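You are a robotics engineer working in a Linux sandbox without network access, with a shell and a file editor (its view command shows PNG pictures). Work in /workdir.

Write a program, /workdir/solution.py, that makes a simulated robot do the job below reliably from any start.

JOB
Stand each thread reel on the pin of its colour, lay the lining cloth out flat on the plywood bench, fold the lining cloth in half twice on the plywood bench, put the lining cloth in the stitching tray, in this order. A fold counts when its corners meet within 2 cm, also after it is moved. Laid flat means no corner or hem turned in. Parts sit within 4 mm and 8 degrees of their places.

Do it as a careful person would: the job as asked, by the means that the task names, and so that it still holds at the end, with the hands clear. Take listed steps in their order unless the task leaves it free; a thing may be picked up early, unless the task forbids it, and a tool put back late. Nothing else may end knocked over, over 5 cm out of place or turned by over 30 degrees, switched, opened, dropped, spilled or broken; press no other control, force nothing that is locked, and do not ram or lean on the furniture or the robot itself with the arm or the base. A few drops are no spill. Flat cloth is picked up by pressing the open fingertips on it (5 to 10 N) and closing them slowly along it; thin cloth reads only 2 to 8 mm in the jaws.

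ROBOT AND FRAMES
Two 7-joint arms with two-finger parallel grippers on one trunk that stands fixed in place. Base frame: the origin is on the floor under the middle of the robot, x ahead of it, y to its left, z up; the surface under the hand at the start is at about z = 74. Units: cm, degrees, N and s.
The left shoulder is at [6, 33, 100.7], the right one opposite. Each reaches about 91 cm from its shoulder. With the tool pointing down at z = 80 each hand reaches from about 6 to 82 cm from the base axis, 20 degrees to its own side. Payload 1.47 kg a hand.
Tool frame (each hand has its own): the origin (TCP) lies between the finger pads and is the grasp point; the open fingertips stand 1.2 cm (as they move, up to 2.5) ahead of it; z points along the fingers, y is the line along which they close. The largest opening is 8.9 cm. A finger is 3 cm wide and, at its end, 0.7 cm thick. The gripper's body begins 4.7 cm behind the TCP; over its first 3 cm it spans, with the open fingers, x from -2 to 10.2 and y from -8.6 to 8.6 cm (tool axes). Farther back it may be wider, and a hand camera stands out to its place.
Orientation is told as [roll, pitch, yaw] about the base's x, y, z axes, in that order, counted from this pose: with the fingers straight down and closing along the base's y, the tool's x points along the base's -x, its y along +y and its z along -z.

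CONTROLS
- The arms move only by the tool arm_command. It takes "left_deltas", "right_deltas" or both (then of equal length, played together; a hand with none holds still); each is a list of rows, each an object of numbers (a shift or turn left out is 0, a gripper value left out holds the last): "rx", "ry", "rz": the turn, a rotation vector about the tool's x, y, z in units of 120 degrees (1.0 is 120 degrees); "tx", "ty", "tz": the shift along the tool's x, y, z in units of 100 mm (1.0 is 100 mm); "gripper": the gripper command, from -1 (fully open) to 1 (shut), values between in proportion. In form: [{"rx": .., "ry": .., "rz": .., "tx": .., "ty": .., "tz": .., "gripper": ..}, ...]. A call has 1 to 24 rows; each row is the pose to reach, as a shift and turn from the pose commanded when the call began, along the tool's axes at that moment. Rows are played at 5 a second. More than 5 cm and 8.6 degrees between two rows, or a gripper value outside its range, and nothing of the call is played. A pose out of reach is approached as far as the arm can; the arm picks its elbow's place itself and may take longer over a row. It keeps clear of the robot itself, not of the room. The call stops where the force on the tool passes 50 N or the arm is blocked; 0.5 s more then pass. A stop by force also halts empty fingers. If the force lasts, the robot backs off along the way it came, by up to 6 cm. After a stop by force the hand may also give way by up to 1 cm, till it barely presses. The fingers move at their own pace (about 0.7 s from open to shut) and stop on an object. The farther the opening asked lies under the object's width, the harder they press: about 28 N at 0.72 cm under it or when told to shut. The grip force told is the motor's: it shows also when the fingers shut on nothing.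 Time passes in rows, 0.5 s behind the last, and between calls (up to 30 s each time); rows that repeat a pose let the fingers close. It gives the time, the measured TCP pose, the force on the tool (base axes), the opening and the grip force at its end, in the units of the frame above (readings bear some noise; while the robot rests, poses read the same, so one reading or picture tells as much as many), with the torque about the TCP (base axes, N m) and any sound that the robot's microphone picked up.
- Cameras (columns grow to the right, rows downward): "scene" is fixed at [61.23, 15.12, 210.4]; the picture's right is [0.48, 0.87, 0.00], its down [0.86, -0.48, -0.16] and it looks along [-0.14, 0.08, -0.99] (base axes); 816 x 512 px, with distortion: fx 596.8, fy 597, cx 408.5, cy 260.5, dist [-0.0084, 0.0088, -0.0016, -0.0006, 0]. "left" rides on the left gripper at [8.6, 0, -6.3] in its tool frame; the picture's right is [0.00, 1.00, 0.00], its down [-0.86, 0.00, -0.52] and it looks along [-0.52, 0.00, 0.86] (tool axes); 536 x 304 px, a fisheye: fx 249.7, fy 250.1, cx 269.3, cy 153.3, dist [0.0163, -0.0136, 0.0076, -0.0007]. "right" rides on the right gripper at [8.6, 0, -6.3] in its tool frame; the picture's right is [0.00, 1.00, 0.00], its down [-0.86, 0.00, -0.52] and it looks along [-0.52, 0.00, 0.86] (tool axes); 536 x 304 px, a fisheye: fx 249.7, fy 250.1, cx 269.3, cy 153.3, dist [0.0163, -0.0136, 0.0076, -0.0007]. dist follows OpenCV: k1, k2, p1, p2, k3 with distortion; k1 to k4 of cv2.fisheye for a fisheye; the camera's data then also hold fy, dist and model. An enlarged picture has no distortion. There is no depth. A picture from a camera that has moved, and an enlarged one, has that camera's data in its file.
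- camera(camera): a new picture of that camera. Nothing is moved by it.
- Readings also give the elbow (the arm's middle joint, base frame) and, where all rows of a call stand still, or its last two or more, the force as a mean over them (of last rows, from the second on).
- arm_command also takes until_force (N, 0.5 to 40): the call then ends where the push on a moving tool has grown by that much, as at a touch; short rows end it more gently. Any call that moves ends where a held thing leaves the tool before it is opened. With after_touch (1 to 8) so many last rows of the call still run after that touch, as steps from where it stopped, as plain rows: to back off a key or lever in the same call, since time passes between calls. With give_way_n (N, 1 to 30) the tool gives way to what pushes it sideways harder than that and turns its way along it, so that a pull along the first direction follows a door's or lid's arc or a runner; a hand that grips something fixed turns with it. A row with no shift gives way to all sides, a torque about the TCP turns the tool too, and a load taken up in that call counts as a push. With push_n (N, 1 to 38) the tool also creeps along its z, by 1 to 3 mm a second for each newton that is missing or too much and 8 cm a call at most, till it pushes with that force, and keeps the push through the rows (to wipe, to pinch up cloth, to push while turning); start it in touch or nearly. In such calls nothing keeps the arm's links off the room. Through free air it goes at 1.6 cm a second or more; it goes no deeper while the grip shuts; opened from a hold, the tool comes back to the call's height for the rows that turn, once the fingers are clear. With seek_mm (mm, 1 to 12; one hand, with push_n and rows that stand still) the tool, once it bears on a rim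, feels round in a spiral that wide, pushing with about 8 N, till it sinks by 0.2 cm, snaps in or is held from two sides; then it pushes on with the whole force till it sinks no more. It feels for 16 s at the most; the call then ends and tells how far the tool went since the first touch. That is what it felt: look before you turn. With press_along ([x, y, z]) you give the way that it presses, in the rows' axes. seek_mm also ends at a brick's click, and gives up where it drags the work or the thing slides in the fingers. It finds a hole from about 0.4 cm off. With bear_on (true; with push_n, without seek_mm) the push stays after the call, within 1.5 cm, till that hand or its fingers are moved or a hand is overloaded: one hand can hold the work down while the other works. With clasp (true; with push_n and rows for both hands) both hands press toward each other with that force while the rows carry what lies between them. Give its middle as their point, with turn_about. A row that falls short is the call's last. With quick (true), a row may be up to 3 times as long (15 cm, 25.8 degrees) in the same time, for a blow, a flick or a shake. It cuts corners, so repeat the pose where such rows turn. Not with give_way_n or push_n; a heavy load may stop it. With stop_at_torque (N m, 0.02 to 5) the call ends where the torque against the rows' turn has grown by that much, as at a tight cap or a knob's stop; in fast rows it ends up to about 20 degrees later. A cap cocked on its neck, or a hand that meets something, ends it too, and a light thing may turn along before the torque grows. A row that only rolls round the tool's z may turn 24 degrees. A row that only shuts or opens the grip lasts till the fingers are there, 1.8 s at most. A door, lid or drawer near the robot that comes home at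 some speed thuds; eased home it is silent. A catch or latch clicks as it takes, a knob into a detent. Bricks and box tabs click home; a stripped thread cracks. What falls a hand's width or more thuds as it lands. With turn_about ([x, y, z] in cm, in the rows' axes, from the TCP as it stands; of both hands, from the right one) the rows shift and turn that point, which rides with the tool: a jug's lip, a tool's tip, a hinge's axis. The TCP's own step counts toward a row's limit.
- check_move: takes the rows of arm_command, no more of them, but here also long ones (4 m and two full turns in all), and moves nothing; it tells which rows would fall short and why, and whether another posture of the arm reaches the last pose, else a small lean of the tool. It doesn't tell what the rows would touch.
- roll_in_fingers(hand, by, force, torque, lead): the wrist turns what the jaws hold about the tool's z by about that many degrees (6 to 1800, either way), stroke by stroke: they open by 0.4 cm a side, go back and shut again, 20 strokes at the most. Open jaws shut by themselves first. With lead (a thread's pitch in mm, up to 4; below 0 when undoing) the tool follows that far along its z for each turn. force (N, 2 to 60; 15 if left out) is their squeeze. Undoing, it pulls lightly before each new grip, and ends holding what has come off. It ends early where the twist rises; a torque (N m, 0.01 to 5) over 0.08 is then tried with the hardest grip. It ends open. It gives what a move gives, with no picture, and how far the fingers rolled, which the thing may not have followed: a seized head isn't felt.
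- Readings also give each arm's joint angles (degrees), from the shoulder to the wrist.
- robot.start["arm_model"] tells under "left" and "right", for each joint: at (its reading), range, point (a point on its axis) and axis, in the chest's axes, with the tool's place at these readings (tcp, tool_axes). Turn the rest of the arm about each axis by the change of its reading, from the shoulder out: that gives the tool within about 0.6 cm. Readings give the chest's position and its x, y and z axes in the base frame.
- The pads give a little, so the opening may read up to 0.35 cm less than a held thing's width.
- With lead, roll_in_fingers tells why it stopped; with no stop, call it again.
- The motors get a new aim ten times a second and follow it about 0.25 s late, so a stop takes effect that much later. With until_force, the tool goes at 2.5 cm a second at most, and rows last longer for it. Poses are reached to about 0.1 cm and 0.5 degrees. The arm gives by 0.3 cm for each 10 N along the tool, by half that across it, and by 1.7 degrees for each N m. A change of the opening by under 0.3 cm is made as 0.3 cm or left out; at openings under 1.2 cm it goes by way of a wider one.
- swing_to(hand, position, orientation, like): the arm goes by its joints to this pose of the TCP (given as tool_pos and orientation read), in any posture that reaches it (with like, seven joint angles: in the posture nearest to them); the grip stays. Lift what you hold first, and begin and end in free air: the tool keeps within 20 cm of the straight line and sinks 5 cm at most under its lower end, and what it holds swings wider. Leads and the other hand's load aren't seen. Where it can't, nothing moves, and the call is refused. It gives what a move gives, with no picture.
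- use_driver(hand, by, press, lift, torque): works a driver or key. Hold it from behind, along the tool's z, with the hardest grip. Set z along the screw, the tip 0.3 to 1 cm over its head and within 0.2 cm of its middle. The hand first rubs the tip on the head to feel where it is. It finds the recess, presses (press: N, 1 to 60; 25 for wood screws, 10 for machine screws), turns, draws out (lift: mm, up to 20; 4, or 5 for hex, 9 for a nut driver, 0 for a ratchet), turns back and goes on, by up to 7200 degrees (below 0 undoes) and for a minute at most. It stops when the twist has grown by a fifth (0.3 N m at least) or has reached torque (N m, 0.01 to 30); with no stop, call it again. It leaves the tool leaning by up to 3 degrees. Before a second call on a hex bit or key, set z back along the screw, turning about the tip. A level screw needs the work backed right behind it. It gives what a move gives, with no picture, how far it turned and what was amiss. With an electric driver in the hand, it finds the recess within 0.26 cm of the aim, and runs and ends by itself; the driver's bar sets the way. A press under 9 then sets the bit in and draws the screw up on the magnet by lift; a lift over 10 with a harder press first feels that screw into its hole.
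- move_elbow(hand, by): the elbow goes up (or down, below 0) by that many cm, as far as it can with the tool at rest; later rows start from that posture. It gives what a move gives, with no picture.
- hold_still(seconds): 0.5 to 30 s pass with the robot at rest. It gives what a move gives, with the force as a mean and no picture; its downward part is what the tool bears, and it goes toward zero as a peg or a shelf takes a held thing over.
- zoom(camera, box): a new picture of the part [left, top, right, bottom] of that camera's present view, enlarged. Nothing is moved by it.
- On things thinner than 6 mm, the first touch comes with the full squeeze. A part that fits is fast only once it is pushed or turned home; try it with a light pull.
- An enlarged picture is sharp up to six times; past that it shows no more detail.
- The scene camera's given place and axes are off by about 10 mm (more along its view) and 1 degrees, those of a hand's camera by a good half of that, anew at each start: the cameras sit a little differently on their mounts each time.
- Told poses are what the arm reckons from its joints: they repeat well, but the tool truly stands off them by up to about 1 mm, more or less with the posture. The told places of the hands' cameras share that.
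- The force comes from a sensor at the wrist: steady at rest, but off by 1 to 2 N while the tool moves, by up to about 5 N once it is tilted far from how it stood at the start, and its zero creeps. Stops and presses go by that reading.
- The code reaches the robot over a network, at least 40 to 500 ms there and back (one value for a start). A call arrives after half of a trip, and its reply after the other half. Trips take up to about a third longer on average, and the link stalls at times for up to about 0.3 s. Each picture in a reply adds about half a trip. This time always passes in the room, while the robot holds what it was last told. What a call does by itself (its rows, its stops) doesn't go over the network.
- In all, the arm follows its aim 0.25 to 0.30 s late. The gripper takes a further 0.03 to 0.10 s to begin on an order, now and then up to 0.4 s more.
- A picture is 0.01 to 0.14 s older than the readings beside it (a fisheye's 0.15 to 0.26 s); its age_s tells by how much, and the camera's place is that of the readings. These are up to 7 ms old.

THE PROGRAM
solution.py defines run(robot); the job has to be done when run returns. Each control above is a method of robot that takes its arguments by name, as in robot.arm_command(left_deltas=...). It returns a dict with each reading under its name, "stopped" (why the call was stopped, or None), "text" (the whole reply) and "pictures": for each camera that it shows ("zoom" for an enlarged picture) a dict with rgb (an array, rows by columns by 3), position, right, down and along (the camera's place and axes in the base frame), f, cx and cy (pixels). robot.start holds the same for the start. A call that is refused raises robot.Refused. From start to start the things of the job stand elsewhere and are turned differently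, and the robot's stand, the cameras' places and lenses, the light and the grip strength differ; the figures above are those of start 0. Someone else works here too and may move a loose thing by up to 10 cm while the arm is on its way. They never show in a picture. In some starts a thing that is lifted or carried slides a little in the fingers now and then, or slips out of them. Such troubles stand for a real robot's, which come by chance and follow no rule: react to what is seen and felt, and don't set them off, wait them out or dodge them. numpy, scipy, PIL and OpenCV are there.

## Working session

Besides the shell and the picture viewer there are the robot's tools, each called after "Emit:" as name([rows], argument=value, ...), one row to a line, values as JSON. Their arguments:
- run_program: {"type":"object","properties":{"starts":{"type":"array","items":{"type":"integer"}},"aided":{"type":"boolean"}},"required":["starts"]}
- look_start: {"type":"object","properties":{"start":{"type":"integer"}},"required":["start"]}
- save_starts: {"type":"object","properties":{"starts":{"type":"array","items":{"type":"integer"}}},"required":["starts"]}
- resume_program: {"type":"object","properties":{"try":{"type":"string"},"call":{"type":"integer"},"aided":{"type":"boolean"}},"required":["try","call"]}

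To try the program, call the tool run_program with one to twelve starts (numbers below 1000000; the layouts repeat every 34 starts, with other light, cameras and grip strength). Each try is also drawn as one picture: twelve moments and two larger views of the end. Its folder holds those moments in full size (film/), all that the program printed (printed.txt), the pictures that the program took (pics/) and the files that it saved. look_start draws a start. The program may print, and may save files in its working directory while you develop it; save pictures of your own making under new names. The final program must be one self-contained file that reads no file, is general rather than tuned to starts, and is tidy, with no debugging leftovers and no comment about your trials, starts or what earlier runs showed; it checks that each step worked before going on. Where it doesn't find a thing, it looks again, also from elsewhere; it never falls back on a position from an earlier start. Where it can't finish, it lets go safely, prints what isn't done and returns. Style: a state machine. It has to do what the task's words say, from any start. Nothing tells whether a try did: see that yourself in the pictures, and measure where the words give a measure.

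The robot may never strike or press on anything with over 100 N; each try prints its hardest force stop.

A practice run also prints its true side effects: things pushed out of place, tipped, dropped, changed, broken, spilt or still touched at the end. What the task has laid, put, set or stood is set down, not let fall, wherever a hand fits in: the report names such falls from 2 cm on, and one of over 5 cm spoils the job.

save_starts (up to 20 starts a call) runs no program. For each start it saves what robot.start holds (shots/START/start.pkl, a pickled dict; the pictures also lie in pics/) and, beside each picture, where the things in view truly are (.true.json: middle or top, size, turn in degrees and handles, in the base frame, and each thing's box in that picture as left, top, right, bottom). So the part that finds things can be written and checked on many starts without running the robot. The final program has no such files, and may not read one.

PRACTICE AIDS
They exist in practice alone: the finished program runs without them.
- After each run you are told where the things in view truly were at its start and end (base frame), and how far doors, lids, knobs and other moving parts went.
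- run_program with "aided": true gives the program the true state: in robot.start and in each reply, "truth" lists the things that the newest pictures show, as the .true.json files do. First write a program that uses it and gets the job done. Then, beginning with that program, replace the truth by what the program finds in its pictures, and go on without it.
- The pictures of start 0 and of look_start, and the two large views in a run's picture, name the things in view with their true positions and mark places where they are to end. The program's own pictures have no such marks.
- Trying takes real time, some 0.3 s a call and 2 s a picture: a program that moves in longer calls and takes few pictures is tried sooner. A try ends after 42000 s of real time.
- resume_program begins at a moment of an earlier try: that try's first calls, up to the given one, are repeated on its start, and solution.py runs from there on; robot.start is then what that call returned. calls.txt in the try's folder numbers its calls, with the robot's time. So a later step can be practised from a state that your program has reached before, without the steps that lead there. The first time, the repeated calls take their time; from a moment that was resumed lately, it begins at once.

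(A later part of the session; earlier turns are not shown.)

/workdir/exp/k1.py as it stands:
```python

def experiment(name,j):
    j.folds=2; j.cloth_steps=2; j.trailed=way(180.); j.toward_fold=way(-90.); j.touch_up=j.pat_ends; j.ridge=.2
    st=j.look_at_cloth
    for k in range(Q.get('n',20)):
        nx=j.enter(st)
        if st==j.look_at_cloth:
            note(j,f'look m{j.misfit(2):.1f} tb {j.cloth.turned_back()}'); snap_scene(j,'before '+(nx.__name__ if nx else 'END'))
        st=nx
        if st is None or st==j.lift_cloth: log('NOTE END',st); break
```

```bash
cd /workdir; cat src/a_head.py src/f_world.py
```

```text
import itertools
import math
from collections import Counter
from contextlib import suppress
from dataclasses import dataclass, replace
from functools import cached_property

import cv2
import numpy as np
from scipy import ndimage
from scipy.optimize import least_squares
from scipy.spatial.transform import Rotation

HANDS = ("left", "right")
SIDE = {"left": 1.0, "right": -1.0}
OTHER = {"left": "right", "right": "left"}
UP = np.array([0.0, 0.0, 1.0])
MAX_OPENING = 8.9

# Sizes of the things of the job, in cm.
BENCH_Z, BENCH_DEPTH, BENCH_WIDTH = 74.0, 79.0, 116.5
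STAND_FRONT = 15.5  # of the robot's own stand, which is as high as the bench
BOARD_HALF, BOARD_THICKNESS = (15.0, 4.0), 0.9
REEL_RADIUS, REEL_HEIGHT, BORE_RADIUS = 1.5, 5.6, 0.46
TRAY_HALF, TRAY_RIM_Z, TRAY_FLOOR_Z = (14.0, 19.0), 77.5, 74.5
TRAY_BAY, TRAY_BAY_HALF = (0.0, -3.5), (13.0, 14.5)
PIN_ROW, PIN_SPACING, PIN_TOP_Z = 14.7, 5.4, 79.5
DISC_RADIUS, DISC_Z = 2.2, 76.0
SEATED_TOP_Z = DISC_Z + REEL_HEIGHT
CLOTH_SIDES, CLOTH_THICKNESS = (37.1, 43.0), 0.2
COLOURS = ("pink", "black", "white", "blue", "yellow")


def unit(v):
    v = np.asarray(v, float)
    return v / np.maximum(np.linalg.norm(v, axis=-1, keepdims=True), 1e-9)


def length(v):
    return np.linalg.norm(np.asarray(v, float), axis=-1)


def wrap(angle):
    return (angle + 180.0) % 360.0 - 180.0


def bearing(v):
    return math.degrees(math.atan2(v[1], v[0]))


def way(angle):
    return np.array([math.cos(math.radians(angle)), math.sin(math.radians(angle))])


def across(v):
    return np.array([-v[1], v[0]])


def at(xy, z):
    """Points of the plan, put at a height."""
    xy = np.asarray(xy, float)[..., :2]
    return np.concatenate([xy, np.broadcast_to(np.asarray(z, float)[..., None], xy.shape[:-1] + (1,))], -1)


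def turning(vector):
    """The matrix of a rotation vector in degrees."""
    return cv2.Rodrigues(np.radians(np.asarray(vector, float)))[0]


def spokes(count):
    angles = np.arange(count) * 2 * np.pi / count
    return np.column_stack([np.cos(angles), np.sin(angles)])


# ---------------------------------------------------------------- the workplace

HAND_CAMERA, HAND_CAMERA_AIM = np.array([8.6, 0.0, -6.3]), unit([-0.42, 0.0, 0.91])
TRAVEL_Z, SHELF_Z = 91.0, 116.0


class Workplace:
    """What is known of the bench and the things on it, and the ways to look at them."""

    def __init__(self, body):
        self.body = body
        pictures = body.robot.start["pictures"]
        self.cameras = {name: Camera(name, pictures[name]) for name in ("scene", *HANDS)}
        self.first_views = [self.view(name, pictures[name]) for name in self.cameras]
        self.corner = find_bench(self.first_views)
        self.doubt = 2.0
        self.tray = self.board = None
        self.standing, self.seated, self.heap = {}, set(), []
        self.parkings = {}

    @property
    def bounds(self):
        return self.corner, self.corner + [BENCH_DEPTH, BENCH_WIDTH]

    def pin(self, colour):
        return self.tray.place(PINS[COLOURS.index(colour)])

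    def seat(self, colour):
        """Where the top of a reel is on its pin."""
        return at(self.pin(colour), SEATED_TOP_Z)

    def reel_tops(self, but=None):
        tops = {**self.standing, **{colour: self.seat(colour) for colour in self.seated}}
        return [top for colour, top in tops.items() if colour != but]

    def ground(self, xy):
        """The height of what a reel stands on at a place."""
        if (np.abs(self.tray.local(xy)) < TRAY_HALF).all():
            return DISC_Z if self.tray.local(xy)[1] > PIN_ROW - 3.4 else TRAY_FLOOR_Z
        on_board = self.board and (np.abs(self.board.local(xy)) < BOARD_HALF).all()
        return BENCH_Z + BOARD_THICKNESS if on_board else BENCH_Z

    def furniture(self):
        """The walls along the bench's left and far edges, the shelf on struts over its far right
        corner, the robot's own stand and all that is behind it."""
        (_, right), (far, left) = self.bounds
        return [block((50.0, left + 50.3), (200.0, 50.0), rounding=self.doubt),
                block((far + 50.0, 0.0), (50.0, 200.0), rounding=self.doubt),
                block((far, right), (28.5, 35.0), 130.0, 113.5, rounding=self.doubt),
                *[block((far, right + aside), (out, 1.0), 130.0, low, rounding=self.doubt)
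                  for aside in (3.2, 31.7) for out, low in ((8.0, 103.0), (15.0, 107.0), (22.0, 110.5))],
                block((0.0, 0.0), (STAND_FRONT, 48.0), BENCH_Z),
                block((-5.0, 0.0), rounding=3.0),
                block((-67.0, 0.0), (50.0, 200.0))]

    def blocks(self, but=None):
        """All that the hands must keep off, but for one reel."""
        blocks = self.furniture() + self.heap
        blocks += [block(top, top=top[2], rounding=REEL_RADIUS) for top in self.reel_tops(but)]
        blocks += [block(pin, top=PIN_TOP_Z, rounding=0.3) for pin in self.tray.place(PINS)] + self.board_blocks()
        x, y = np.subtract(TRAY_HALF, 0.5)
        for middle, half in (((x, 0), (0, y)), ((-x, 0), (0, y)), ((0, -y), (x, 0)), ((0, y), (x, 0))):
            blocks.append(block(self.tray.place(middle), half, TRAY_RIM_Z, yaw=self.tray.yaw, rounding=0.5))
        return blocks + [block(self.pin("white"), (x, 3.4), DISC_Z, yaw=self.tray.yaw)]

    def board_blocks(self):
        board = self.board
        return [block(board.centre, BOARD_HALF, BENCH_Z + BOARD_THICKNESS, yaw=board.yaw)] if board else []

    def bare(self, points, margin=0.5):
        """How far points of the bench are from its front edge, the board, and a margin round the tray."""
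        blocks = [block(self.tray.centre, TRAY_HALF, yaw=self.tray.yaw, rounding=margin), *self.board_blocks()]
        return np.minimum(gaps(at(points, BENCH_Z / 2), blocks), points[..., 0] - self.corner[0])

    def in_tray(self, points):
        return (np.abs(self.tray.local(points) - TRAY_BAY) < np.add(TRAY_BAY_HALF, 0.5)).all()

    def overall(self, height=86.0):
        """The furniture, and a layer over the whole bench that covers whatever may be on it."""
        return self.furniture() + [block(np.mean(self.bounds, 0), (BENCH_DEPTH / 2, BENCH_WIDTH / 2), height)]

    def go(self, route):
        self.body.travel(route, self.overall())

    def view(self, name, picture):
        body = self.body
        arms = [body.arm[h].balls(body.joints(h)[None], body.opening(h)) for h in HANDS]
        return View(self.cameras[name], picture, [ball for middles, radii in arms for ball in zip(middles[0], radii)])

    def look(self, name):
        return self.view(name, self.body.call("camera", camera=name)["pictures"][name])

    def look_closer(self, points):
        """An enlarged picture of the scene that covers some points."""
        whole = self.first_views[0]
        pixels = whole.pixels(points, anywhere=True).reshape(-1, 2)
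        low = np.clip(pixels.min(0), 0, whole.size - 60)
        box = [int(v) for v in (*low, *np.clip(pixels.max(0), low + 60, whole.size))]
        return self.view("scene", self.body.call("zoom", camera="scene", box=box)["pictures"]["zoom"])

    def nearer_hand(self, point):
        return min(HANDS, key=lambda hand: length(point[:2] - self.body.arm[hand].shoulder[:2]))

    def look_at(self, hand, target, turn=0.0, tilt=25.0, distance=28.0):
        """Points a hand's camera at a target, as nearly from the asked side as the arm can."""
        outward = self.body.arm[hand].outward(target)
        options = []
        for t, lean, far in itertools.product(range(-100, 101, 20), (0, 12, 25, 40, 55), (0, 5, 12)):
            pose = Pose.tilted(target, outward + t, lean)
            pose = pose.shifted(-pose.axes @ (HAND_CAMERA + (distance + far) * HAND_CAMERA_AIM))
            behind = max(0.0, self.corner[0] - pose.pos[0])
            options.append((abs(t - turn) + abs(lean - tilt) + 4 * far + 10 * behind, [pose]))
        self.go(self.body.best_route(hand, options, MAX_OPENING, self.overall()))
        return self.look(hand)

    def parking(self, hand):
        """A place on a hand's own side, out of the other's way and the scene camera's view."""
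        if (hand, self.doubt) not in self.parkings:
            arm, options = self.body.arm[hand], []
            for facing, reach, z in itertools.product(range(-20, 61, 10), (25, 30, 36), (95, 101)):
                pos = at(arm.shoulder[:2] + reach * way(SIDE[hand] * facing), z)
                options.append((2 * abs(reach - 30) - z / 3 - facing, [Pose.tilted(pos, SIDE[hand] * (facing - 15))]))
            lane = Grid(self.corner + [2.0, 20.0], self.corner + [50.0, 97.0], 1.5).points(BENCH_Z)

            def price(route):
                middles, radii = arm.balls(route.postures, PINCH_OPENING)
                view = View(self.cameras["scene"], self.first_views[0].picture, zip(middles[0], radii))
                return route.price + 3 * view.hidden(lane).sum()

            routes = self.body.routes(hand, options, MAX_OPENING, self.overall())
            self.parkings[hand, self.doubt] = min(routes, key=lambda route: (route.room < 0, price(route)))
        return self.parkings[hand, self.doubt]

    def park(self, hand):
        route = self.parking(hand)
        if length(self.body.pose(hand).pos - route.keys[0].pos) > 1.0:
            self.go(route)

    def loose_tops(self, view, reach=200.0):
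        """The reel tops over the bench in a view but for those at the pins, which a pin on a pale disc may feign."""
        low, high = np.clip(view.position[:2] + [[-reach], [reach]], *self.bounds)
        pins = self.tray.place(PINS)
        return [(top, colour) for top, colour in find_reel_tops(view, low - 1.0, high + 1.0)
                if length(pins - view.slid(top, DISC_Z)[:2]).min() > DISC_RADIUS
                and length(pins - view.slid(top, SEATED_TOP_Z)[:2]).min() > REEL_RADIUS]

    def calibrate(self, views):
        """Adjusts the cameras and the places of tray and reels till all their lines of sight meet."""
        tops = [(view, top, colour) for view in views for top, colour in self.loose_tops(view)]
        named = [(top, colour) for view, top, colour in tops if colour and length(top - view.position) < 70.0]
        reels = {colour: np.median([top for top, c in named if c == colour], 0) for _, colour in named}
        sightings = []
        for view in views:
            tray = find_tray(view, self.tray.centre - 30.0, self.tray.centre + 30.0)
            seen = {COLOURS.index(colour): disc for colour, disc in (find_discs(view, tray) if tray else {}).items()}
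            for k, guess in enumerate(reels.values(), len(PINS)):
                near = min((top for v, top, _ in tops if v is view), key=lambda t: length(t - guess), default=guess + 9)
                if length(near - guess) < (4.5 if view.camera.name == "scene" else 3.0):
                    seen[k] = near
            if seen:
                sightings.append((view, list(seen), view.pixels(list(seen.values()), anywhere=True)))
        doubts = np.concatenate([camera.doubt for camera in self.cameras.values()])

        def misses(unknowns, heights, height_doubt, tolerance):
            errors, tray, places = np.split(unknowns, [len(doubts), len(doubts) + 3])
            for camera, error in zip(self.cameras.values(), errors.reshape(3, -1)):
                camera.error = error
            self.tray, self.standing = Frame(tray[:2], tray[2]), dict(zip(reels, places.reshape(-1, 3)))
            marks = np.vstack([at(self.tray.place(PINS), DISC_Z), places.reshape(-1, 3)])
            off = np.vstack([view.pixels(marks[seen], anywhere=True) - pixels for view, seen, pixels in sightings]) / 0.5
            off /= np.sqrt(1 + length(off) / tolerance + (length(off) / (3 * tolerance)) ** 2)[:, None]
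            return np.concatenate([errors / doubts, (places[2::3] - heights) / height_doubt, off.ravel()])

        unknowns = np.concatenate([0 * doubts, self.tray.centre, [self.tray.yaw], *reels.values()])
        for height_doubt, tolerance in ((0.5, 20.0), (0.03, 3.0)):
            heights = np.array([self.ground(self.standing.get(c, reels[c])) + REEL_HEIGHT for c in reels])
            unknowns = least_squares(misses, unknowns, args=(heights, height_doubt, tolerance), max_nfev=10).x
            misses(unknowns, heights, height_doubt, tolerance)
            self.board = find_board([v for v in views if v.camera.name != "right"], *self.bounds, self.tray)
        self.corner, self.doubt = find_front(views[-1], find_bench(self.first_views + views[-1:])), 0.0

    def fit_tray(self, middles):
        """Moves the tray so that its pins are under the middles of their colours."""
        if middles:
            own = np.array([PINS[COLOURS.index(colour)] for colour in middles])
            seen = np.array(list(middles.values()))[:, :2]
            yaw = bearing((own[:, 0] - own[:, 0].mean()) @ seen) if len(middles) > 2 else self.tray.yaw
            self.tray = Frame(seen.mean(0) - Frame(np.zeros(2), yaw).place(own.mean(0)), yaw)

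    def note_tray(self, view):
        """Brings the tray's place up to date. Returns the free discs and the seated tops that show."""
        def marks(tray):
            tops = find_seated(view, tray)
            discs = {c: middle for c, middle in find_discs(view, tray).items() if c not in self.seated | set(tops)}
            return len(discs) + len(tops), tray, discs, tops

        found = marks(self.tray)
        if found[0] < 3:
            middle = self.pin("white")
            rough = find_tray(view, middle - 28.0, middle + 28.0, self.seated, self.tray.yaw + np.arange(-60, 61, 2))
            found = max(found, marks(rough or self.tray), key=lambda option: option[0])
        _, self.tray, discs, tops = found
        self.fit_tray({**discs, **tops})
        return discs, tops

    def note_board(self, view):
        board = self.board and find_board([view], *self.bounds, self.tray)
        if board and 1.5 < length(board.centre - self.board.centre) < 12.0:
            self.board = board

    def note_reels(self, view):
        """Brings the places of the standing reels in a hand's view up to date. Returns their colours."""
        seen = set()
        for top, colour in self.loose_tops(view, 26.0):
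            z = self.ground(top) + REEL_HEIGHT
            if gaps(at(top, BENCH_Z), self.heap) > 2.0 or top[2] < z + 0.7:
                top = view.slid(top, z)
            lost = set(COLOURS) - self.seated - set(self.standing)
            known = [c for c, old in self.standing.items() if length((top - old)[:2]) < 2.4]
            if known and colour not in lost:
                colour = known[0]
            elif len(lost) == 1 and not colour:
                colour, = lost
            if colour and colour not in self.seated | seen:
                self.standing = {c: old for c, old in self.standing.items() if c not in known} | {colour: top}
                seen.add(colour)
        return seen

    def note_heap(self, view):
        """Covers the cloth with blocks that grow higher toward its middle."""
        grid = Grid(*self.bounds, 0.5)
        inside = ndimage.distance_transform_edt(largest_patch(cloth_share(view.tones_at(grid.points(76.0))) > 0.5))
        cells = np.argwhere(inside[::7, ::7] > 1) * 7
        self.heap = [block(grid.place(cell), top=min(83.0, 77.5 + 0.6 * inside[tuple(cell)]), rounding=2.0)
                     for cell in cells]

    def cloth_outline(self):
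        """The cloth as the scene camera sees it, or a hand's where the shelf is in the way."""
        with suppress(NoWay):
            self.park("left")
        for hand in reversed(HANDS):
            self.park(hand)
        grid = Grid(self.bounds[0] - 4.0, self.bounds[1], 0.5)
        points = grid.points(BENCH_Z)
        scene = self.look("scene")
        self.note_tray(scene)
        self.note_board(scene)
        points = points[largest_patch(cloth_share(scene.tones_at(points)) > 0.5)]
        if not len(points):
            raise Setback("the lining cloth is not to be seen")
        around, middle = points[::5, None] + at(4.0 * spokes(8), 0.0), points.mean(0)
        z = self.ground(middle) + CLOTH_THICKNESS
        if self.in_tray(middle) and gaps(scene.slid(around, SHELF_Z), self.furniture()).min() < 0:
            bay = at(self.tray.place(TRAY_BAY), z)
            return Outline(self.look_at(self.nearer_hand(bay), bay, tilt=12.0, distance=38.0), bay - 26.0, bay + 26.0, z)
        return Outline(self.look_closer(around), points.min(0) - 4.0, points.max(0) + 4.0, z)
```

```bash
cd /workdir; diff -r src old/src_110 && echo same; cat dev/dry12.py dev/k1.py dev/ed.py; cat dev/mock.py | head -90
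```

```text
same
"""folds, push and tray on the kinematic mock"""
from why import *
def rect(c,yaw,w,d): return G['Frame'](np.array(c),yaw).place([(0,-w/2),(d,-w/2),(d,w/2),(0,w/2)])
if __name__=='__main__':
  for n in map(int,sys.argv[1:]):
    m,j,p,C0=dry_job(n,.3); C=C0[:,:2]; out=[n,f'{p.corner[0]:.0f}']; t0=time.process_time(); stretchy(j); T=[0]
    if os.environ.get('WIDE'): C=rect(j.places_to_lay(43)[0].centre,j.places_to_lay(43)[0].yaw,43,37.1)
    def lap(): t=time.process_time(); d=t-max(T[0],t0); T[0]=t; return f'({d:.0f}s)'
    tk=j.take; taken=[]; j.take=lambda r:(taken.append(r),tk(r))[1]
    sl=j.slide; j.slide=lambda r:(taken.append(r),sl(r))[1]
    hr=j.hang_routes; H=[]; j.hang_routes=lambda *a:(H.append(a),hr(*a))[1]
    HOW={}; KEEP=[]; tr=j.tray_route; j.tray_route=lambda l,*c:(KEEP.append(tr(l,*c)),HOW.__setitem__(id(KEEP[-1]),c),KEEP[-1])[2]
    def info(): r=taken[-1][0]; return f'{r.hand[0]} l{length(r.note[1].lean):.0f} room{r.room:.1f}'
    try:
        j.cloth=outline(C); park(p); ap=j.approach; A=[]; j.approach=lambda r:(A.append(r),ap(r))[1]; j.pat_corners(); out.append('pat'+''.join(r[0].hand[0] for r in A)+lap()); park(p)
        if j.fold_once()!=j.look_at_cloth: raise G['Setback']('NOFOLD')
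        _,fr,half,draped=H[-1]; S=fr.place(G['rectangle'](-half,half))
        out.append(f'f1{"D" if draped else ""} n{len(H)} {fr.centre.round()}/{fr.yaw:.0f} free{p.bare(fr.place(G["filling"](-half,half))).min():.0f}'+lap())
        for first in eval(os.environ.get("FIRST","(0,1)")):
          try:
            j.cloth=outline(S); park(p); j.tries['pinches']=first; j.tries['pushes']=0; j.packet=None; j.ridge=0.1
            if j.fold_again()!=j.look_at_cloth: raise G['Setback']('NOF2')
            s=fr.local(taken[-1][0].note[0].spot)[0]; r=taken[-1][0]; out.append(f'f2 {s:.0f} '+info()+f' L{length(r.keys[-2].lean):.0f} s{length(r.keys[-2].pos-r.keys[-3].pos):.0f}')
            C=fr.place(G['rectangle']((-half[0],-half[1]),(0,half[1])) if s>0 else G['rectangle']((0,-half[1]),half))
            j.toward_fold=-taken[-1][0].note[0].sweep; j.holding={}; j.cloth=outline(C); park(p); j.cloth=outline(C); park(p)
            while (nx:=j.push_to_edge())==j.look_at_cloth:
                r=taken[-1][0]; d=(r.keys[2].pos-r.keys[1].pos)[:2]; d=d-(.3+.5+j.cloth.unevenness if d@j.toward_fold>0 else 1.5+j.cloth.unevenness)*G['unit'](d); C=C+d; out.append(f'p{d.round()}o{r.note[0].opening:.0f}')
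                j.cloth=outline(C); park(p)
            if nx!=j.put_in_tray: raise G['Setback'](f'NOPUSH {C.mean(0).round()}')
            j.put_in_tray()
            r=taken[-1][0]; y=j.routes[1]; out.append(f"D{r.note[0].cant:.0f} "+info()+f' y{r.note[0].spot[1]:.0f} {HOW[id(y)]} L{length(y.keys[-3].lean):.0f} s{length(y.keys[-3].pos-y.keys[-4].pos):.0f} r{y.room:.1f}'+lap())
          except G['Setback'] as e: out.append(repr(e)); j.holding={}
    except G['Setback'] as e: out.append(repr(e))
    print(*out,sep=' | ',flush=True)
from why import *
import lib
V=lib.run_views('104_start13')
for c,(e,w) in V.cal['cams'].items(): V.cams[c].wood=np.array(w,np.float32)
o=G['Outline'](V[130],np.array([20,5.]),np.array([52,36.]))
m,j,p,C0=dry_job(13,.3); park(p); j.cloth=o; explain(j)
eh=j.either_hand
def e(pinch,*a): print(pinch); return eh(pinch,*a)
j.either_hand=e
j.stroke_corner()
def sub(f,a,b,c=1):
    f='/workdir/'+f; s=open(f).read(); assert a in s,(f,a); open(f,'w').write(s.replace(a,b,c))
def cut(f,a,b,new):
    f='/workdir/'+f; s=open(f).read(); i=s.index(a); j=s.index(b,i) if b else len(s); open(f,'w').write(s[:i]+new+s[j:])
from lib import *
ORD=['blue','white','pink','yellow','black']
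class Mock:
    """kinematics only"""
    class Refused(Exception): pass
    def __init__(s,n):
        s.start,s.T=load(n); s.r={k:v for k,v in s.start.items() if k!='pictures'}; s.r['stopped']=None
        s.arm={h:Arm(h,s.start['chest position']) for h in HANDS}; s.swings=0
    def set(s,h,q):
        p,a=s.arm[h].tool(*s.arm[h].links(np.array([q]))); s.r[h+'_joint angles']=list(q); s.r[h+'_tool_pos']=p[0]
        s.r[h+'_orientation']=Rotation.from_matrix(a[0]*[-1,1,-1]).as_euler('xyz',degrees=True)
    def swing_to(s,hand,position,orientation,like): s.set(hand,like); s.swings+=1; return dict(s.r)
    def move_elbow(s,hand,by):
        a=s.arm[hand]; q=np.array([s.r[hand+'_joint angles']],float); p,x=a.tool(*a.links(q))
        for _ in range(30): q,_=a.step_toward(q,p,x,0.)
        s.set(hand,q[0]); return dict(s.r)
    def camera(s,camera): return {'pictures':s.start['pictures']}
def true_job(n):
    m=Mock(n); j=Job(m); p=j.place; T=m.T
    t=thing(T,'stitching tray','centre')[0]; p.tray=Frame(np.array(t['centre'][:2]),t['yaw'])
    t=thing(T,'reel board')[0]; p.board=Frame(np.array(t['centre'][:2]),t['yaw']+90)
    p.standing={c:np.array(t['centre'])+[0,0,2.8] for c,t in zip(ORD,thing(T,'thread reel'))}
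    return m,j,p
if __name__=='__main__':
  for n in map(int,sys.argv[1:]):
    m,j,p=true_job(n); o=f'{n}:'; t0=time.process_time()
    try:
        for a in ((60, 12, 24), (0, 40, 32), (0, 12, 21), (-60, 12, 24)): p.look_at('right',at(p.pin('white'),DISC_Z),*a)
        p.park('right')
        for a in ((-80, 12, 26), (0, 25, 36), (0, 0, 20), (60, 12, 24)): p.look_at('left',np.median(list(p.standing.values()),0),*a)
        o+=f' sw{m.swings}'
        p.corner=np.array(thing(m.T,'plywood bench')[0]['top'][:2])-[39.5,58.25];p.doubt=0;p.note_heap(p.first_views[0])
        while j.choose_reel()==j.plan_reel and m.swings<70:
            j.plan_reel();h=j.hand;o+=f" {j.colour[:3]}:{h[0]}{j.tilt}"+('' if j.spot is None else str(j.spot[:2].round().astype(int)))
            p.park(OTHER[h]);r=j.reel_route(h,p.standing[j.colour],j.tilt,REEL_OPENING);p.go(r)
            r=j.pin_route(h,j.tilt) if j.spot is None else j.reel_route(h,j.spot,j.tilt,REEL_OPENING);p.go(r);p.standing[j.colour]=j.spot
            if j.spot is None:p.seated.add(j.colour);del p.standing[j.colour]
    except Exception as e:o+=' FAIL '+repr(e)
    print(o,f'sw{m.swings} cpu {time.process_time()-t0:.0f}',flush=True)
```

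```bash
cd /workdir; cat dev/lib.py dev/lk.py; sed -n 1,293p src/c_body.py | sed -n 150,293p
```

```text
import glob,sys,os,time,re
from common import *
from mont import montage
for _f in sorted(glob.glob('/workdir/src/*.py')): exec(compile(open(_f).read(),_f,'exec'))
np.set_printoptions(precision=2,suppress=True,linewidth=170)
def calls(run): return {j['n']:j for j in map(json.loads,open(f'/workdir/runs/{run}/joints.jsonl'))}
def run_views(run):
    """call number -> View, with that run's calibration"""
    D=f'/workdir/runs/{run}'; J=calls(run); cal=json.load(open(D+'/calib.json')) if os.path.exists(D+'/calib.json') else None
    cams={c:Camera(c,loadpic(f'{D}/pics/000_{c}.png')) for c in('scene','left','right')}
    if cal:
        for c in cams: cams[c].error=np.array((cal['cams'][c][0]+[0])[:7])
    fs=sorted((f for f in glob.glob(D+'/pics/*.png') if not os.path.basename(f).startswith('000')),key=lambda f:int(os.path.basename(f).split('_')[0]))
    ns=[n for n,j in J.items() if j['control'] in('camera','zoom')][:len(fs)]
    class L(dict):
        def __missing__(s,n):
            v=View(cams[n],loadpic(f'{D}/pics/000_{n}.png')) if isinstance(n,str) else View(cams[J[n]['args']['camera']],loadpic(fs[ns.index(n)])); s[n]=v
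            prev=[j for k,j in J.items() if not isinstance(n,str) and k<n and 'left_width' in j]
            if prev:
                for h in HANDS:
                    c,r=Arm(h,[0,0,100.7]).balls(np.array([prev[-1][h+'_joint angles']]),prev[-1][h+'_width']); v.balls+=list(zip(c[0],r))
            return v
    V=L(); V.ns=ns; V.J=J; V.cams=cams; V.cal=cal; return V
"""lk.py NNN start#n ... : pictures of looks"""
from lib import *
from PIL import Image
args=[a for a in sys.argv[2:] if '=' not in a]; kw=dict(a.split('=') for a in sys.argv[2:] if '=' in a)
S=int(kw.get('size',330)); C=int(kw.get('cols',6)); ims=[]; VV={}
for a in args:
    st,n=a.split('#'); V=VV.get(st) or VV.setdefault(st,run_views(f'{sys.argv[1]}_start{st}'))
    n=max(k for k in V.ns if k<=int(n) and V.J[k]['control']=='zoom' and V.J[k]['args']['camera']=='scene'); v=V[n]
    g=Grid((15,-70),(105,70),.5); P=g.points(74.2); P=P[largest_patch(cloth_share(v.tones_at(P))>.5)][:,:2]
    c=(P.min(0)+P.max(0))/2; h=(P.max(0)-P.min(0)).max()/2+2
    g=Grid(c-h,c+h,2*h/S); px=np.nan_to_num(v.pixels(g.points(74.2)),nan=-5).astype(np.float32)
    im=cv2.remap(v.rgb,px,None,cv2.INTER_LINEAR)[:S,:S].copy()
    for t in V.J[n].get('truth',[]):
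        if t['name']=='lining cloth':
            for p in t['own_corners']: cv2.circle(im,tuple(((np.array(p[:2])-g.low)/g.cell).astype(int)[::-1].tolist()),3,(0,255,255),1)
    im=np.ascontiguousarray(im[::-1,::-1]); cv2.putText(im,a,(S//2-30,S//2),0,.5,(255,255,255),1); ims.append(im)
while len(ims)%C: ims.append(ims[0]*0)
Image.fromarray(np.vstack([np.hstack(ims[i:i+C]) for i in range(0,len(ims),C)])).save('/workdir/tmp/a.png')
            return []
        rooms = self.room(hand, postures[kept], opening, blocks, other).min(1)
        return [Route(hand, options[k][1], postures[k], room, options[k][0] + abs(swivels[k]) / 10, *options[k][2:])
                for k, room in zip(np.flatnonzero(kept), rooms)]

    def clear_route(self, hand, options, opening, blocks, **how):
        """The cheapest route with room to spare, or None."""
        options = sorted(options, key=lambda option: option[0])
        for first in range(0, len(options), 40):
            routes = [r for r in self.routes(hand, options[first:first + 40], opening, blocks, **how) if r.room > 0]
            if routes:
                return min(routes, key=lambda route: route.price)
        return None

    def best_route(self, hand, options, opening, blocks):
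        """The same beside the other arm as it stands; there has to be one."""
        route = self.clear_route(hand, options, opening, blocks, other=self.joints(OTHER[hand]))
        if route is None:
            raise NoWay(f"no clear route for the {hand} hand")
        return route

    def routes_together(self, options, opening, blocks, **how):
        """The cheapest routes that hands can follow in step, given options for each; none if there are none."""
        counts = leg_counts(itertools.chain(*options.values()))
        choices = []
        for hand in sorted(options, reverse=True):
            choices.append([route for route in self.routes(hand, options[hand], opening, blocks, counts=counts, **how)
                            if route.room > 0])
            if not choices[-1]:
                return []
        balls = {id(route): self.arm[route.hand].balls(route.postures, opening) for route in itertools.chain(*choices)}
        for routes in sorted(itertools.product(*choices), key=total_price)[:400]:
            first = routes[0]
            if all(apart(balls[id(first)], balls[id(route)]).min() > 0 for route in routes[1:]):
                return list(routes)
        return []

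    def swing_room(self, hand, starts, ends, blocks):
        """The room to spare along swings between postures."""
        shares = np.linspace(0.0, 1.0, 17)[:, None]
        postures = starts[:, None] * (1 - shares) + ends[:, None] * shares
        return self.room(hand, postures, self.opening(hand), blocks, self.joints(OTHER[hand]))

    # Moving.

    def swing(self, hand, posture, splits=3):
        """Goes to a posture by the joints, in parts if the tool would stray far from a straight line."""
        arm = self.arm[hand]
        postures = np.linspace(self.joints(hand), posture, 9)
        pos, axes = arm.tool(*arm.links(postures))
        strays = length(pos - np.linspace(pos[0], pos[-1], 9)).max() > 19 or pos[:, 2].min() < pos[::8, 2].min() - 4
        if not (strays and splits):
            orientation = Rotation.from_matrix(axes[-1] * [-1.0, 1.0, -1.0]).as_euler("xyz", degrees=True)
            try:
                return self.check(self.call("swing_to", hand=hand, position=pos[-1].tolist(),
                                            orientation=orientation.tolist(), like=posture.tolist()))
            except self.robot.Refused as refusal:
                if not splits:
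                    raise NoWay(str(refusal)) from refusal
        self.swing(hand, postures[4], splits - 1)
        return self.swing(hand, posture, splits - 1)

    def travel(self, route, blocks):
        """Swings a hand to the beginning of a route, by way of another posture if need be."""
        hand, arm = route.hand, self.arm[route.hand]
        start, end = self.joints(hand)[None], route.postures[:1]
        direct = self.swing_room(hand, start, end, blocks)[0]
        needed = min(direct[0] - 0.5, direct[-1] - 0.5, 0.0)
        if direct.min() < needed:
            here, there = self.pose(hand), route.keys[0]
            poses = [here.blend(there, t).shifted([ahead, aside, up]) for aside in (0.0, -12.0)
                     for ahead in (0.0, 10.0, -12.0) for up in (4.0, 10.0, -5.0, 18.0) for t in (0.5, 0.0, 1.0)]
            stops, reached = arm.solve(poses * len(SWIVELS), np.repeat(SWIVELS, len(poses)))
            followed, kept = arm.follow(start.repeat(len(poses), 0), [between([here, pose], [8]) for pose in poses])
            halfway = (start + end) / 2 + list(itertools.product(*[(0.0, -28.0, 28.0) if k in (0, 1, 3) else (0.0,) for k in range(7)]))
            stops = np.vstack([stops, followed[:, -1], halfway])
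            reached = np.concatenate([reached, kept, ((halfway > JOINT_LOW) & (halfway < JOINT_HIGH)).all(1)])
            room = np.minimum(self.swing_room(hand, start, stops, blocks), self.swing_room(hand, stops, end, blocks))
            room = np.where(reached, np.minimum(room.min(1), needed), -np.inf)
            if max(room.max(), direct.min()) < needed - 1.0:
                raise NoWay(f"no clear way for the {hand} arm")
            if room.max() > direct.min():
                self.swing(hand, stops[room.argmax()])
        self.swing(hand, end[0])

    def raise_elbow(self, hand):
        """Brings an elbow that has drifted aside back up; the tool stays where it is."""
        if abs(self.joints(hand)[2]) > 25.0:
            with suppress(self.robot.Refused):
                self.call("move_elbow", hand=hand, by=12.0)

    def withdraw(self, hand, height, blocks):
        """Takes a hand up to a height, by the way that leaves most room."""
        here = self.pose(hand)
        ends = [here.at_height(max(height, here.pos[2])).shifted(by) for by in [(0.0, 0.0), *5.0 * spokes(8)]]
        starts = np.tile(self.joints(hand), (len(ends), 1))
        postures, kept = self.arm[hand].follow(starts, [between([here, end], [6]) for end in ends])
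        room = self.room(hand, postures, self.opening(hand), blocks, self.joints(OTHER[hand]))
        self.attempt({hand: ends[np.argmax(np.minimum(room, 0.0).mean(1) + kept)]}, speed=12.0)

    def play(self, tracks, aims=None, **options):
        """Plays lists of (pose, opening), a list for each hand, and returns the last reply. Hands
        that press on something go on from the aims that they were last given."""
        count = len(next(iter(tracks.values())))
        aims = aims or {h: self.pose(h) for h in tracks}
        for first in range(0, count, 24):
            rows = {h + "_deltas": self.rows(t[first - 1][0] if first else aims[h], t[first:first + 24])
                    for h, t in tracks.items()}
            reply = self.call("arm_command", **rows, **options)
            if reply["stopped"]:
                break
        return reply

    @staticmethod
    def rows(now, track):
        back = now.axes.T
        rows = []
        for pose, opening in track:
            shift = back @ (pose.pos - now.pos) / 10.0
            turn = Rotation.from_matrix(back @ pose.axes).as_rotvec(degrees=True) / 120.0
            row = dict(zip(("tx", "ty", "tz", "rx", "ry", "rz"), map(float, (*shift, *turn))))
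            if opening is not None:
                row["gripper"] = float(np.clip(1.0 - 2.0 * opening / MAX_OPENING, -1.0, 1.0))
            rows.append(row)
        return rows

    def attempt(self, *legs, speed=22.0, **options):
        """Goes through legs and returns the last reply. A leg maps hands to poses and may hold
        "speed" (cm/s), "open" (hands to openings) and "wait" (seconds at its end)."""
        hands = [h for h in HANDS if any(h in leg or h in leg.get("open", {}) for leg in legs)]
        last = {h: self.pose(h) for h in hands}
        tracks = {h: [] for h in hands}
        for leg in legs:
            goal = {h: leg.get(h, last[h]) for h in hands}
            count = max(steps_needed(last[h], goal[h], leg.get("speed", speed) / 5.0, 7.5) for h in hands)
            for h in hands:
                poses = between([last[h], goal[h]], [count]) + [goal[h]] * round(5 * leg.get("wait", 0))
                tracks[h] += [(pose, leg.get("open", {}).get(h)) for pose in poses]
            last = goal
        return self.play(tracks, **options)

    def move(self, *legs, **options):
        """The same for a move that must not be stopped."""
        self.check(self.attempt(*legs, **options))
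```

```bash
cd /workdir; python dev/seq.py 110 | cut -c1-900; cat dev/why.py | head -70; cat dev/seq.py
```

```text
0 [#42 398] L [#62 1241] L [#83 1200] L [#103 1462 m4.7] L [#129 1473] B [#140 1455] L [#161 1510 m2.1] L [#181 1463 m4.0] L [#201 1499 m3.6] L [#222 1352] L [#242 1287] B [#253 1494] L [#274 1596 m1.0] pat [#312 1605 m0.9] F1 w0.19 w0.19 [#330 813 m0.7 S1.1] F2 w0.23 [#342 785 m1.5 S1.2] pe [#354 804 m0.7 S1.3] L [#373 775 m3.5 S8.0] Li
2 [#44 380] L [#63 1177] L [#82 1520 m2.7] B [#93 1563 m3.2] L [#111 1508 m3.3] B [#122 1574 m3.5] L [#140 1507 m3.2] B [#151 1573 m3.4] L [#169 1512 m3.1] B [#180 1575 m3.0] L [#198 1515 m3.1] B [#209 1578 m3.3] L [#227 1516 m3.1] B [#238 1575 m3.3] L [#256 1518 m3.0] B [#267 1571 m3.1] L [#285 1516 m3.1] B [#296 1572 m3.1] L [#314 1518 m3.1] B [#324 1570 m3.1] L [#342 1514 m3.1] B [#353 1574 m3.3] L [#371 1513 m3.2] B [#382 1573 m3.4] L [#400 1516 m3.1] B [#411 1576 m3.4] L [#429 1517 m3.1] B [#440 1576 m3.4] L [#458 1514 m3.1] B [#469 1573 m3.1] L [#487 1516 m3.1] B [#498 1576 m3.4] L [#515 1516 m3.0] B
4 [#44 428] L [#64 1574 m2.6] L [#83 1435] L [#104 1293] B [#118 1425] L [#139 1580 m1.4] B [#153 1600 m0.8] pat [#187 1605 m0.7] F1 w0.19 w0.19 [#203 816 m0.4 S1.0] F2 w0.38 [#216 392 m1.0 S8.9] sk [#225 421 m1.0 S1.8] pe [#227 421 m1.0 S1.8] P Li !stopped in row 11 (right hand):  rec La [#246 430] L [#266 496] L [#284 494] L [#303 592] L [#322 1448 m4.9] L [#347 1558 m2.8] L [#367 1532 m4.4] B [#381 1608 m1.1] pat [#415 1612 m0.8] F1 w0.19 w0.26 [#433 818 m0.5 S0.5] F2 w0.19 [#445 786 m1.8 S0.6] pe [#457 796 m1.5 S0.6] F2
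7 [#107 424] L [#125 1321] L [#146 1218] B [#157 1541 m2.1] L [#175 1550 m1.9] B [#187 1595 m0.4] pat [#222 1596 m0.5] F1 w0.24 w0.24 [#238 801 m0.5 S0.7] F2 w0.45 [#253 411 m0.6 S0.9] pe [#255 411 m0.6 S0.9] P L [#274 606] L [#292 1575 m1.1] pat [#323 1588 m0.8] F1 w0.0 w0.21 [#336 1475 m3.1] L [#354 1444 m4.7] B [#365 1573 m1.5] pat [#392 1578 m1.3] L [#413 1523 m2.0] B [#425 1603 m0.6] pat [#461 1603 m0.6] F1 w0.21 w0.21 [#478 812 m0.8 S1.2] F2 w0.38 [#491 413 m0.8 S1.8] pe [#503 414 m0.9 S1.4] P [#513 406 m0.7 S1.6] P T w0.0 !stopped in row 4 (right hand): t rec [#526 405 m0.7 S1.8] P T w0.0 [#537 405 m0.7 S1.8] P T w2.03 [#549 405 m0.7 S3.6] P T w0.0 [#560 406 m0.6 S2.1] P T w0.17 [#572 380 m1.9 S2.4] P [#581 367 m3.1 S2.6] P
10 [#42 428] L [#60 1595 m1.0] pat [#98 1599 m0.6] F1 w0.25 w0.19 [#115 819 m1.4 S1.8] F2 w0.19 [#127 791 m2.0 S2.0] pe [#139 800 m1.7 S2.0] L [#157 953 m4.0 S10.4] L [#175 1629 m0.6] pat [#213 1630 m0.6] F1 w0.25 w0.25 [#230 827 m1.5 S1.4] L [#248 903] L [#266 1563 m1.3] pat [#305 1581 m1.2] L [#326 1508 m2.6] B [#338 1634 m0.7] pat [#371 1633 m0.7] F1 w0.19 w0.19 [#387 822 m1.3 S0.8] F2 w0.4 [#400 410 m0.5 S2.0] pe [#412 411 m0.5 S1.9] P [#424 414 m0.6 S1.5] P [#436 412 m0.5 S1.4] P [#448 392 m1.7 S1.8] P [#459 345 m2.6 S3.0] P [#469 335 m2.5 S4.2] P [#479 342 m2.6 S5.0] P T w0.09 [#492 357 m2.4 S6.4] P [#501 337 m3.2 S5.1] P T
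14 [#44 422] L [#64 1224] L [#82 649] Li !stopped in row 1 (right hand): t rec [#102 624] L [#117 948] L [#137 1236] L [#156 1117] B [#167 1343] L [#186 1373 m4.9] B [#200 1480] L [#220 1452] B [#234 1506] L [#256 1341] B [#267 1483] L [#294 1479 m4.2] B [#304 1564 m2.8] L [#323 1485 m3.8] B [#337 1605 m1.2] pat [#369 1607 m1.2] L [#389 1519 m2.1] B [#400 1525 m2.9] L [#419 1524 m2.3] B [#430 1550 m3.1] L [#449 1461 m4.5] B [#460 1543 m3.9] L [#479 1484 m3.1] B [#490 1559 m3.3] L [#512 1506 m3.2] B
18 [#41 424] L [#60 1564 m1.8] pat [#96 1571 m1.5] L [#117 1486 m2.3] B [#129 1592 m1.4] pat [#156 1592 m1.5] L [#176 1484 m3.4] B [#189 1621 m0.6] pat [#226 1620 m0.6] F1 w0.2 w0.2 [#242 824 m0.8 S0.9] F2 w0.53 [#256 412 m0.9 S0.7] pe [#268 413 m0.8 S0.8] P [#277 416 m0.8 S1.1] P T w0.43 [#295 412 m0.8 S1.3] pt DONE
21 [#44 415] L [#64 1512 m3.5] L [#85 1510 m3.1] B [#94 1549 m3.6] L [#113 1522 m3.3] B [#122 1560 m4.1] L [#141 1524 m2.3] B [#150 1575 m3.1] L [#169 1533 m2.1] B [#178 1565 m3.0] L [#197 1518 m2.6] B [#206 1573 m3.1] L [#225 1504 m3.5] B [#235 1563 m3.9] L [#254 1541 m3.0] B [#268 1611 m0.6] pat [#299 1612 m0.7] F1 w0.2 w0.2 [#315 812 m0.8 S0.8] F2 w0.24 [#327 786 m1.3 S3.2] pe [#339 799 m0.7 S3.8] F2 w0.44 [#352 414 m0.8 S4.1] pe [#364 415 m0.7 S4.4] P [#374 280 m4.5 S5.1] L [#388 319] L [#407 607] L [#425 656] Li
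23 [#80 353] L [#98 1505 m1.9] pat [#133 1530 m1.7] L [#152 1529 m2.2] B [#164 1574 m1.5] pat [#193 1579 m1.5] L [#212 1482 m3.5] B [#223 1478 m3.3] L [#243 1577 m1.2] pat [#278 1593 m0.8] F1 w0.2 w0.2 [#295 812 m1.2 S0.9] L [#313 803 m4.8 S8.7] L [#331 963] L [#350 1585 m1.3] pat [#379 1596 m1.3] L [#399 1527 m3.8] B [#410 1614 m0.6] pat [#446 1617 m0.5] F1 w0.23 w0.2 [#462 801 m1.6 S0.6] L [#480 756] L [#498 1604 m1.0] pat [#535 1611 m0.9] F1 w0.23 w0.2
27 [#44 390] L [#63 648] L [#83 1567 m1.5] pat [#121 1579 m1.2] L [#141 348] L [#161 527] L [#179 462] L [#196 746] L [#216 1480 m3.7] L [#234 1516 m2.2] B [#248 1597 m0.5] pat [#284 1596 m0.4] F1 w0.19 w0.19 [#300 815 m1.1 S1.7] F2 w0.32 [#313 419 m3.9 S16.8] sk [#320 415 m1.6 S18.6] sk [#327 437 m3.8 S21.7] sk [#334 477 m3.2 S22.9] pe [#348 477 m3.2 S23.0] L [#368 431 m3.4 S13.9] L [#388 551] Li
29 [#32 508] L [#50 1411 m4.7] L [#70 1603 m0.4] pat [#107 1607 m0.5] F1 w0.21 w0.21 [#124 815 m0.9 S0.8] F2 w0.52 [#138 410 m0.5 S1.3] pe [#150 412 m0.6 S1.2] P [#159 403 m0.5 S0.7] P T w0.0 !stopped in row 5 (right hand): t rec [#172 403 m0.5 S0.6] P T w0.0 [#183 403 m0.5 S0.6] P T w0.0 !stopped in row 4 (right hand): t rec [#196 403 m0.5 S0.6] P T w0.0 [#207 403 m0.5 S0.6] P T w0.0 [#218 403 m0.5 S0.6] P T w0.0 [#229 403 m0.5 S0.6] P T w0.0 [#240 403 m0.5 S0.6] P T w0.0 [#251 403 m0.5 S0.6] P T w0.0 !stopped in row 5 (right hand): t rec [#264 403 m0.5 S0.6] P T w0.0 [#275 403 m0.5 S0.6] P L [#293 546] L [#314 846] L [#336 1281] L [#355 1519 m2.9] B [#367 1591 m0.7] pat [#393 1594 m0.6] F1 w0.21 w0.6 [#410 801 m1.2 S1.0] L [#429 969 m4.9 S11.3] L [#447 1537 m2.0] B [#460 1615 m1.1] pat [#486 1616 m1.0] F1 w0.21 w0.21 [#503 811 m0.8 S0.9] F2 w0.6 [#517 409 m0.7 S3.4] pe [#529 410 m0.6 S
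33 [#77 343] L [#96 998] L [#115 1336] B [#129 1576 m1.7] pat [#161 1576 m1.8] L [#181 1519 m1.8] B [#195 1590 m1.5] pat [#226 1590 m1.3] L [#246 1521 m2.0] B [#259 1624 m0.6] pat [#292 1622 m0.6] F1 w0.21 w0.21 [#308 816 m0.6 S0.5] F2 w0.38 [#321 415 m0.8 S1.4] pe [#333 417 m0.9 S1.2] P [#343 402 m0.7 S1.4] P T w0.32 [#362 403 m0.7 S1.5] pt DONE
from dry3 import *
def explain(j):
    """makes cloth_routes tell why it fails"""
    body=j.body; cr=j.cloth_routes
    def routes(options,*a,**how):
        R=cr(options,*a,**how); s=[]
        if not all(options.values()): print('    no grip',[h for h,o in options.items() if not o]); return R
        counts=G['leg_counts'](itertools.chain(*options.values())); ends=np.cumsum([0,*counts]); ok={}
        for h,o in options.items():
            arm=body.arm[h]; first,reached=arm.solve([x[1][0] for x in o]*3,np.repeat(G['SWIVELS'],len(o))); oo=list(itertools.compress(o*3,reached))
            if how.get('onward'): oo=o; first=np.tile(body.joints(h),(len(o),1)); reached=np.ones(len(o),bool)
            post,_=arm.follow(first[reached],[G['between'](x[1],counts) for x in oo])
            pos=np.array([[p.pos for p in [x[1][0]]+G['between'](x[1],counts)] for x in oo])
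            tcp=arm.tool(*arm.links(post.reshape(-1,7)))[0].reshape(pos.shape)
            good=(length(tcp-pos)<.3); rng=arm.in_range(post); room=body.room(h,post,a[0] if a else 5.5,j.place.blocks())
            def far(m): return np.where(m.all(1),ends[-1]+1,np.argmin(m,1))
            f=np.minimum(np.minimum(far(good),far(rng)),far(room>0)); b=f.argmax(); ok[h]=post[f>ends[-1]]
            if f[b]>ends[-1]: s.append(f'{h} ok {len(ok[h])}')
            else: i=f[b]; s.append(f'{h} fails leg {np.searchsorted(ends,i)} at {pos[b,i].round()} reach {good[b,i]:d} range {rng[b,i]:d} {post[b,i].round()} room {room[b,i]:.1f}')
        if not R and all(len(v) for v in ok.values()) and len(ok)==2:
            A=[G['apart'](body.arm['left'].balls(a,5.5),body.arm['right'].balls(b,5.5)) for a in ok['left'][:25] for b in ok['right'][:25]]
            a=max(A,key=min); s.append(f'apart {a.min():.1f} leg {np.searchsorted(ends,a.argmin())}')
        print('   ',*s,'FOUND' if R else '',sep=' | '); return R
    j.cloth_routes=routes
import sys,re,glob,numpy as np
N={'lift_cloth':'Li','lay_cloth':'La','fold_once':'F1','fold_again':'F2','draw_back':'B','recover_cloth':'rec','pat_corners':'pat','pat_ends':'pe','pat_in_tray':'pt','stroke_corner':'sk','push_to_edge':'P','put_in_tray':'T'}
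def spread(C,n):
    D=np.linalg.norm(C[:,None,:]-C[None],axis=2)
    return min(max(D[0,1],D[2,3]),max(D[0,3],D[1,2])) if n==1 else D.max()
for d in sorted(glob.glob(f'/workdir/runs/{sys.argv[1]}_start*'),key=lambda d:int(d.split('start')[-1])):
    if len(sys.argv)>2 and d.split('start')[-1] not in sys.argv[2:]: continue
    o=[];on=0;look=None
    for l in open(d+'/log.txt'):
        if l.startswith('STATE begin_cloth') or l.startswith('MOMENT'): on=1
        if not on: continue
        if l.startswith('STATE'):
            n=l.split()[1]
            if n not in('look_at_cloth','begin_cloth'): o.append(N.get(n,n))
        elif l.startswith('  MISFIT'): mis=[float(v) for v in l.split()[1:4]]
        elif l.startswith('  PINCH') and o and o[-1][:2] in('F1','F2','T') : o[-1]+=' w'+l.split()[-1]
        elif l.startswith('  LOOK'):
            m=re.search(r'#(\d+) area (\d+) .*uneven (\S+) folds (\S+) stuck \d+ (.*)',l); t=eval(m[5]); a=int(m[2]); k=0 if a>1000 else 1 if a>620 else 2
            s=f'[#{m[1]} {a}'+(f' m{mis[k]:.1f}' if mis[k]<5 else '')
            if t and mis[k]<5 and k: s+=f' S{spread(np.array(t[1]),k):.1f}'
            o.append(s+']')
        elif l.startswith(('SETBACK','CRASH')): o.append('!'+l.strip()[8:40])
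        elif l.startswith('DONE'): o.append('DONE')
    print(d.split('start')[-1],' '.join(o).replace('Li La','L'))
```

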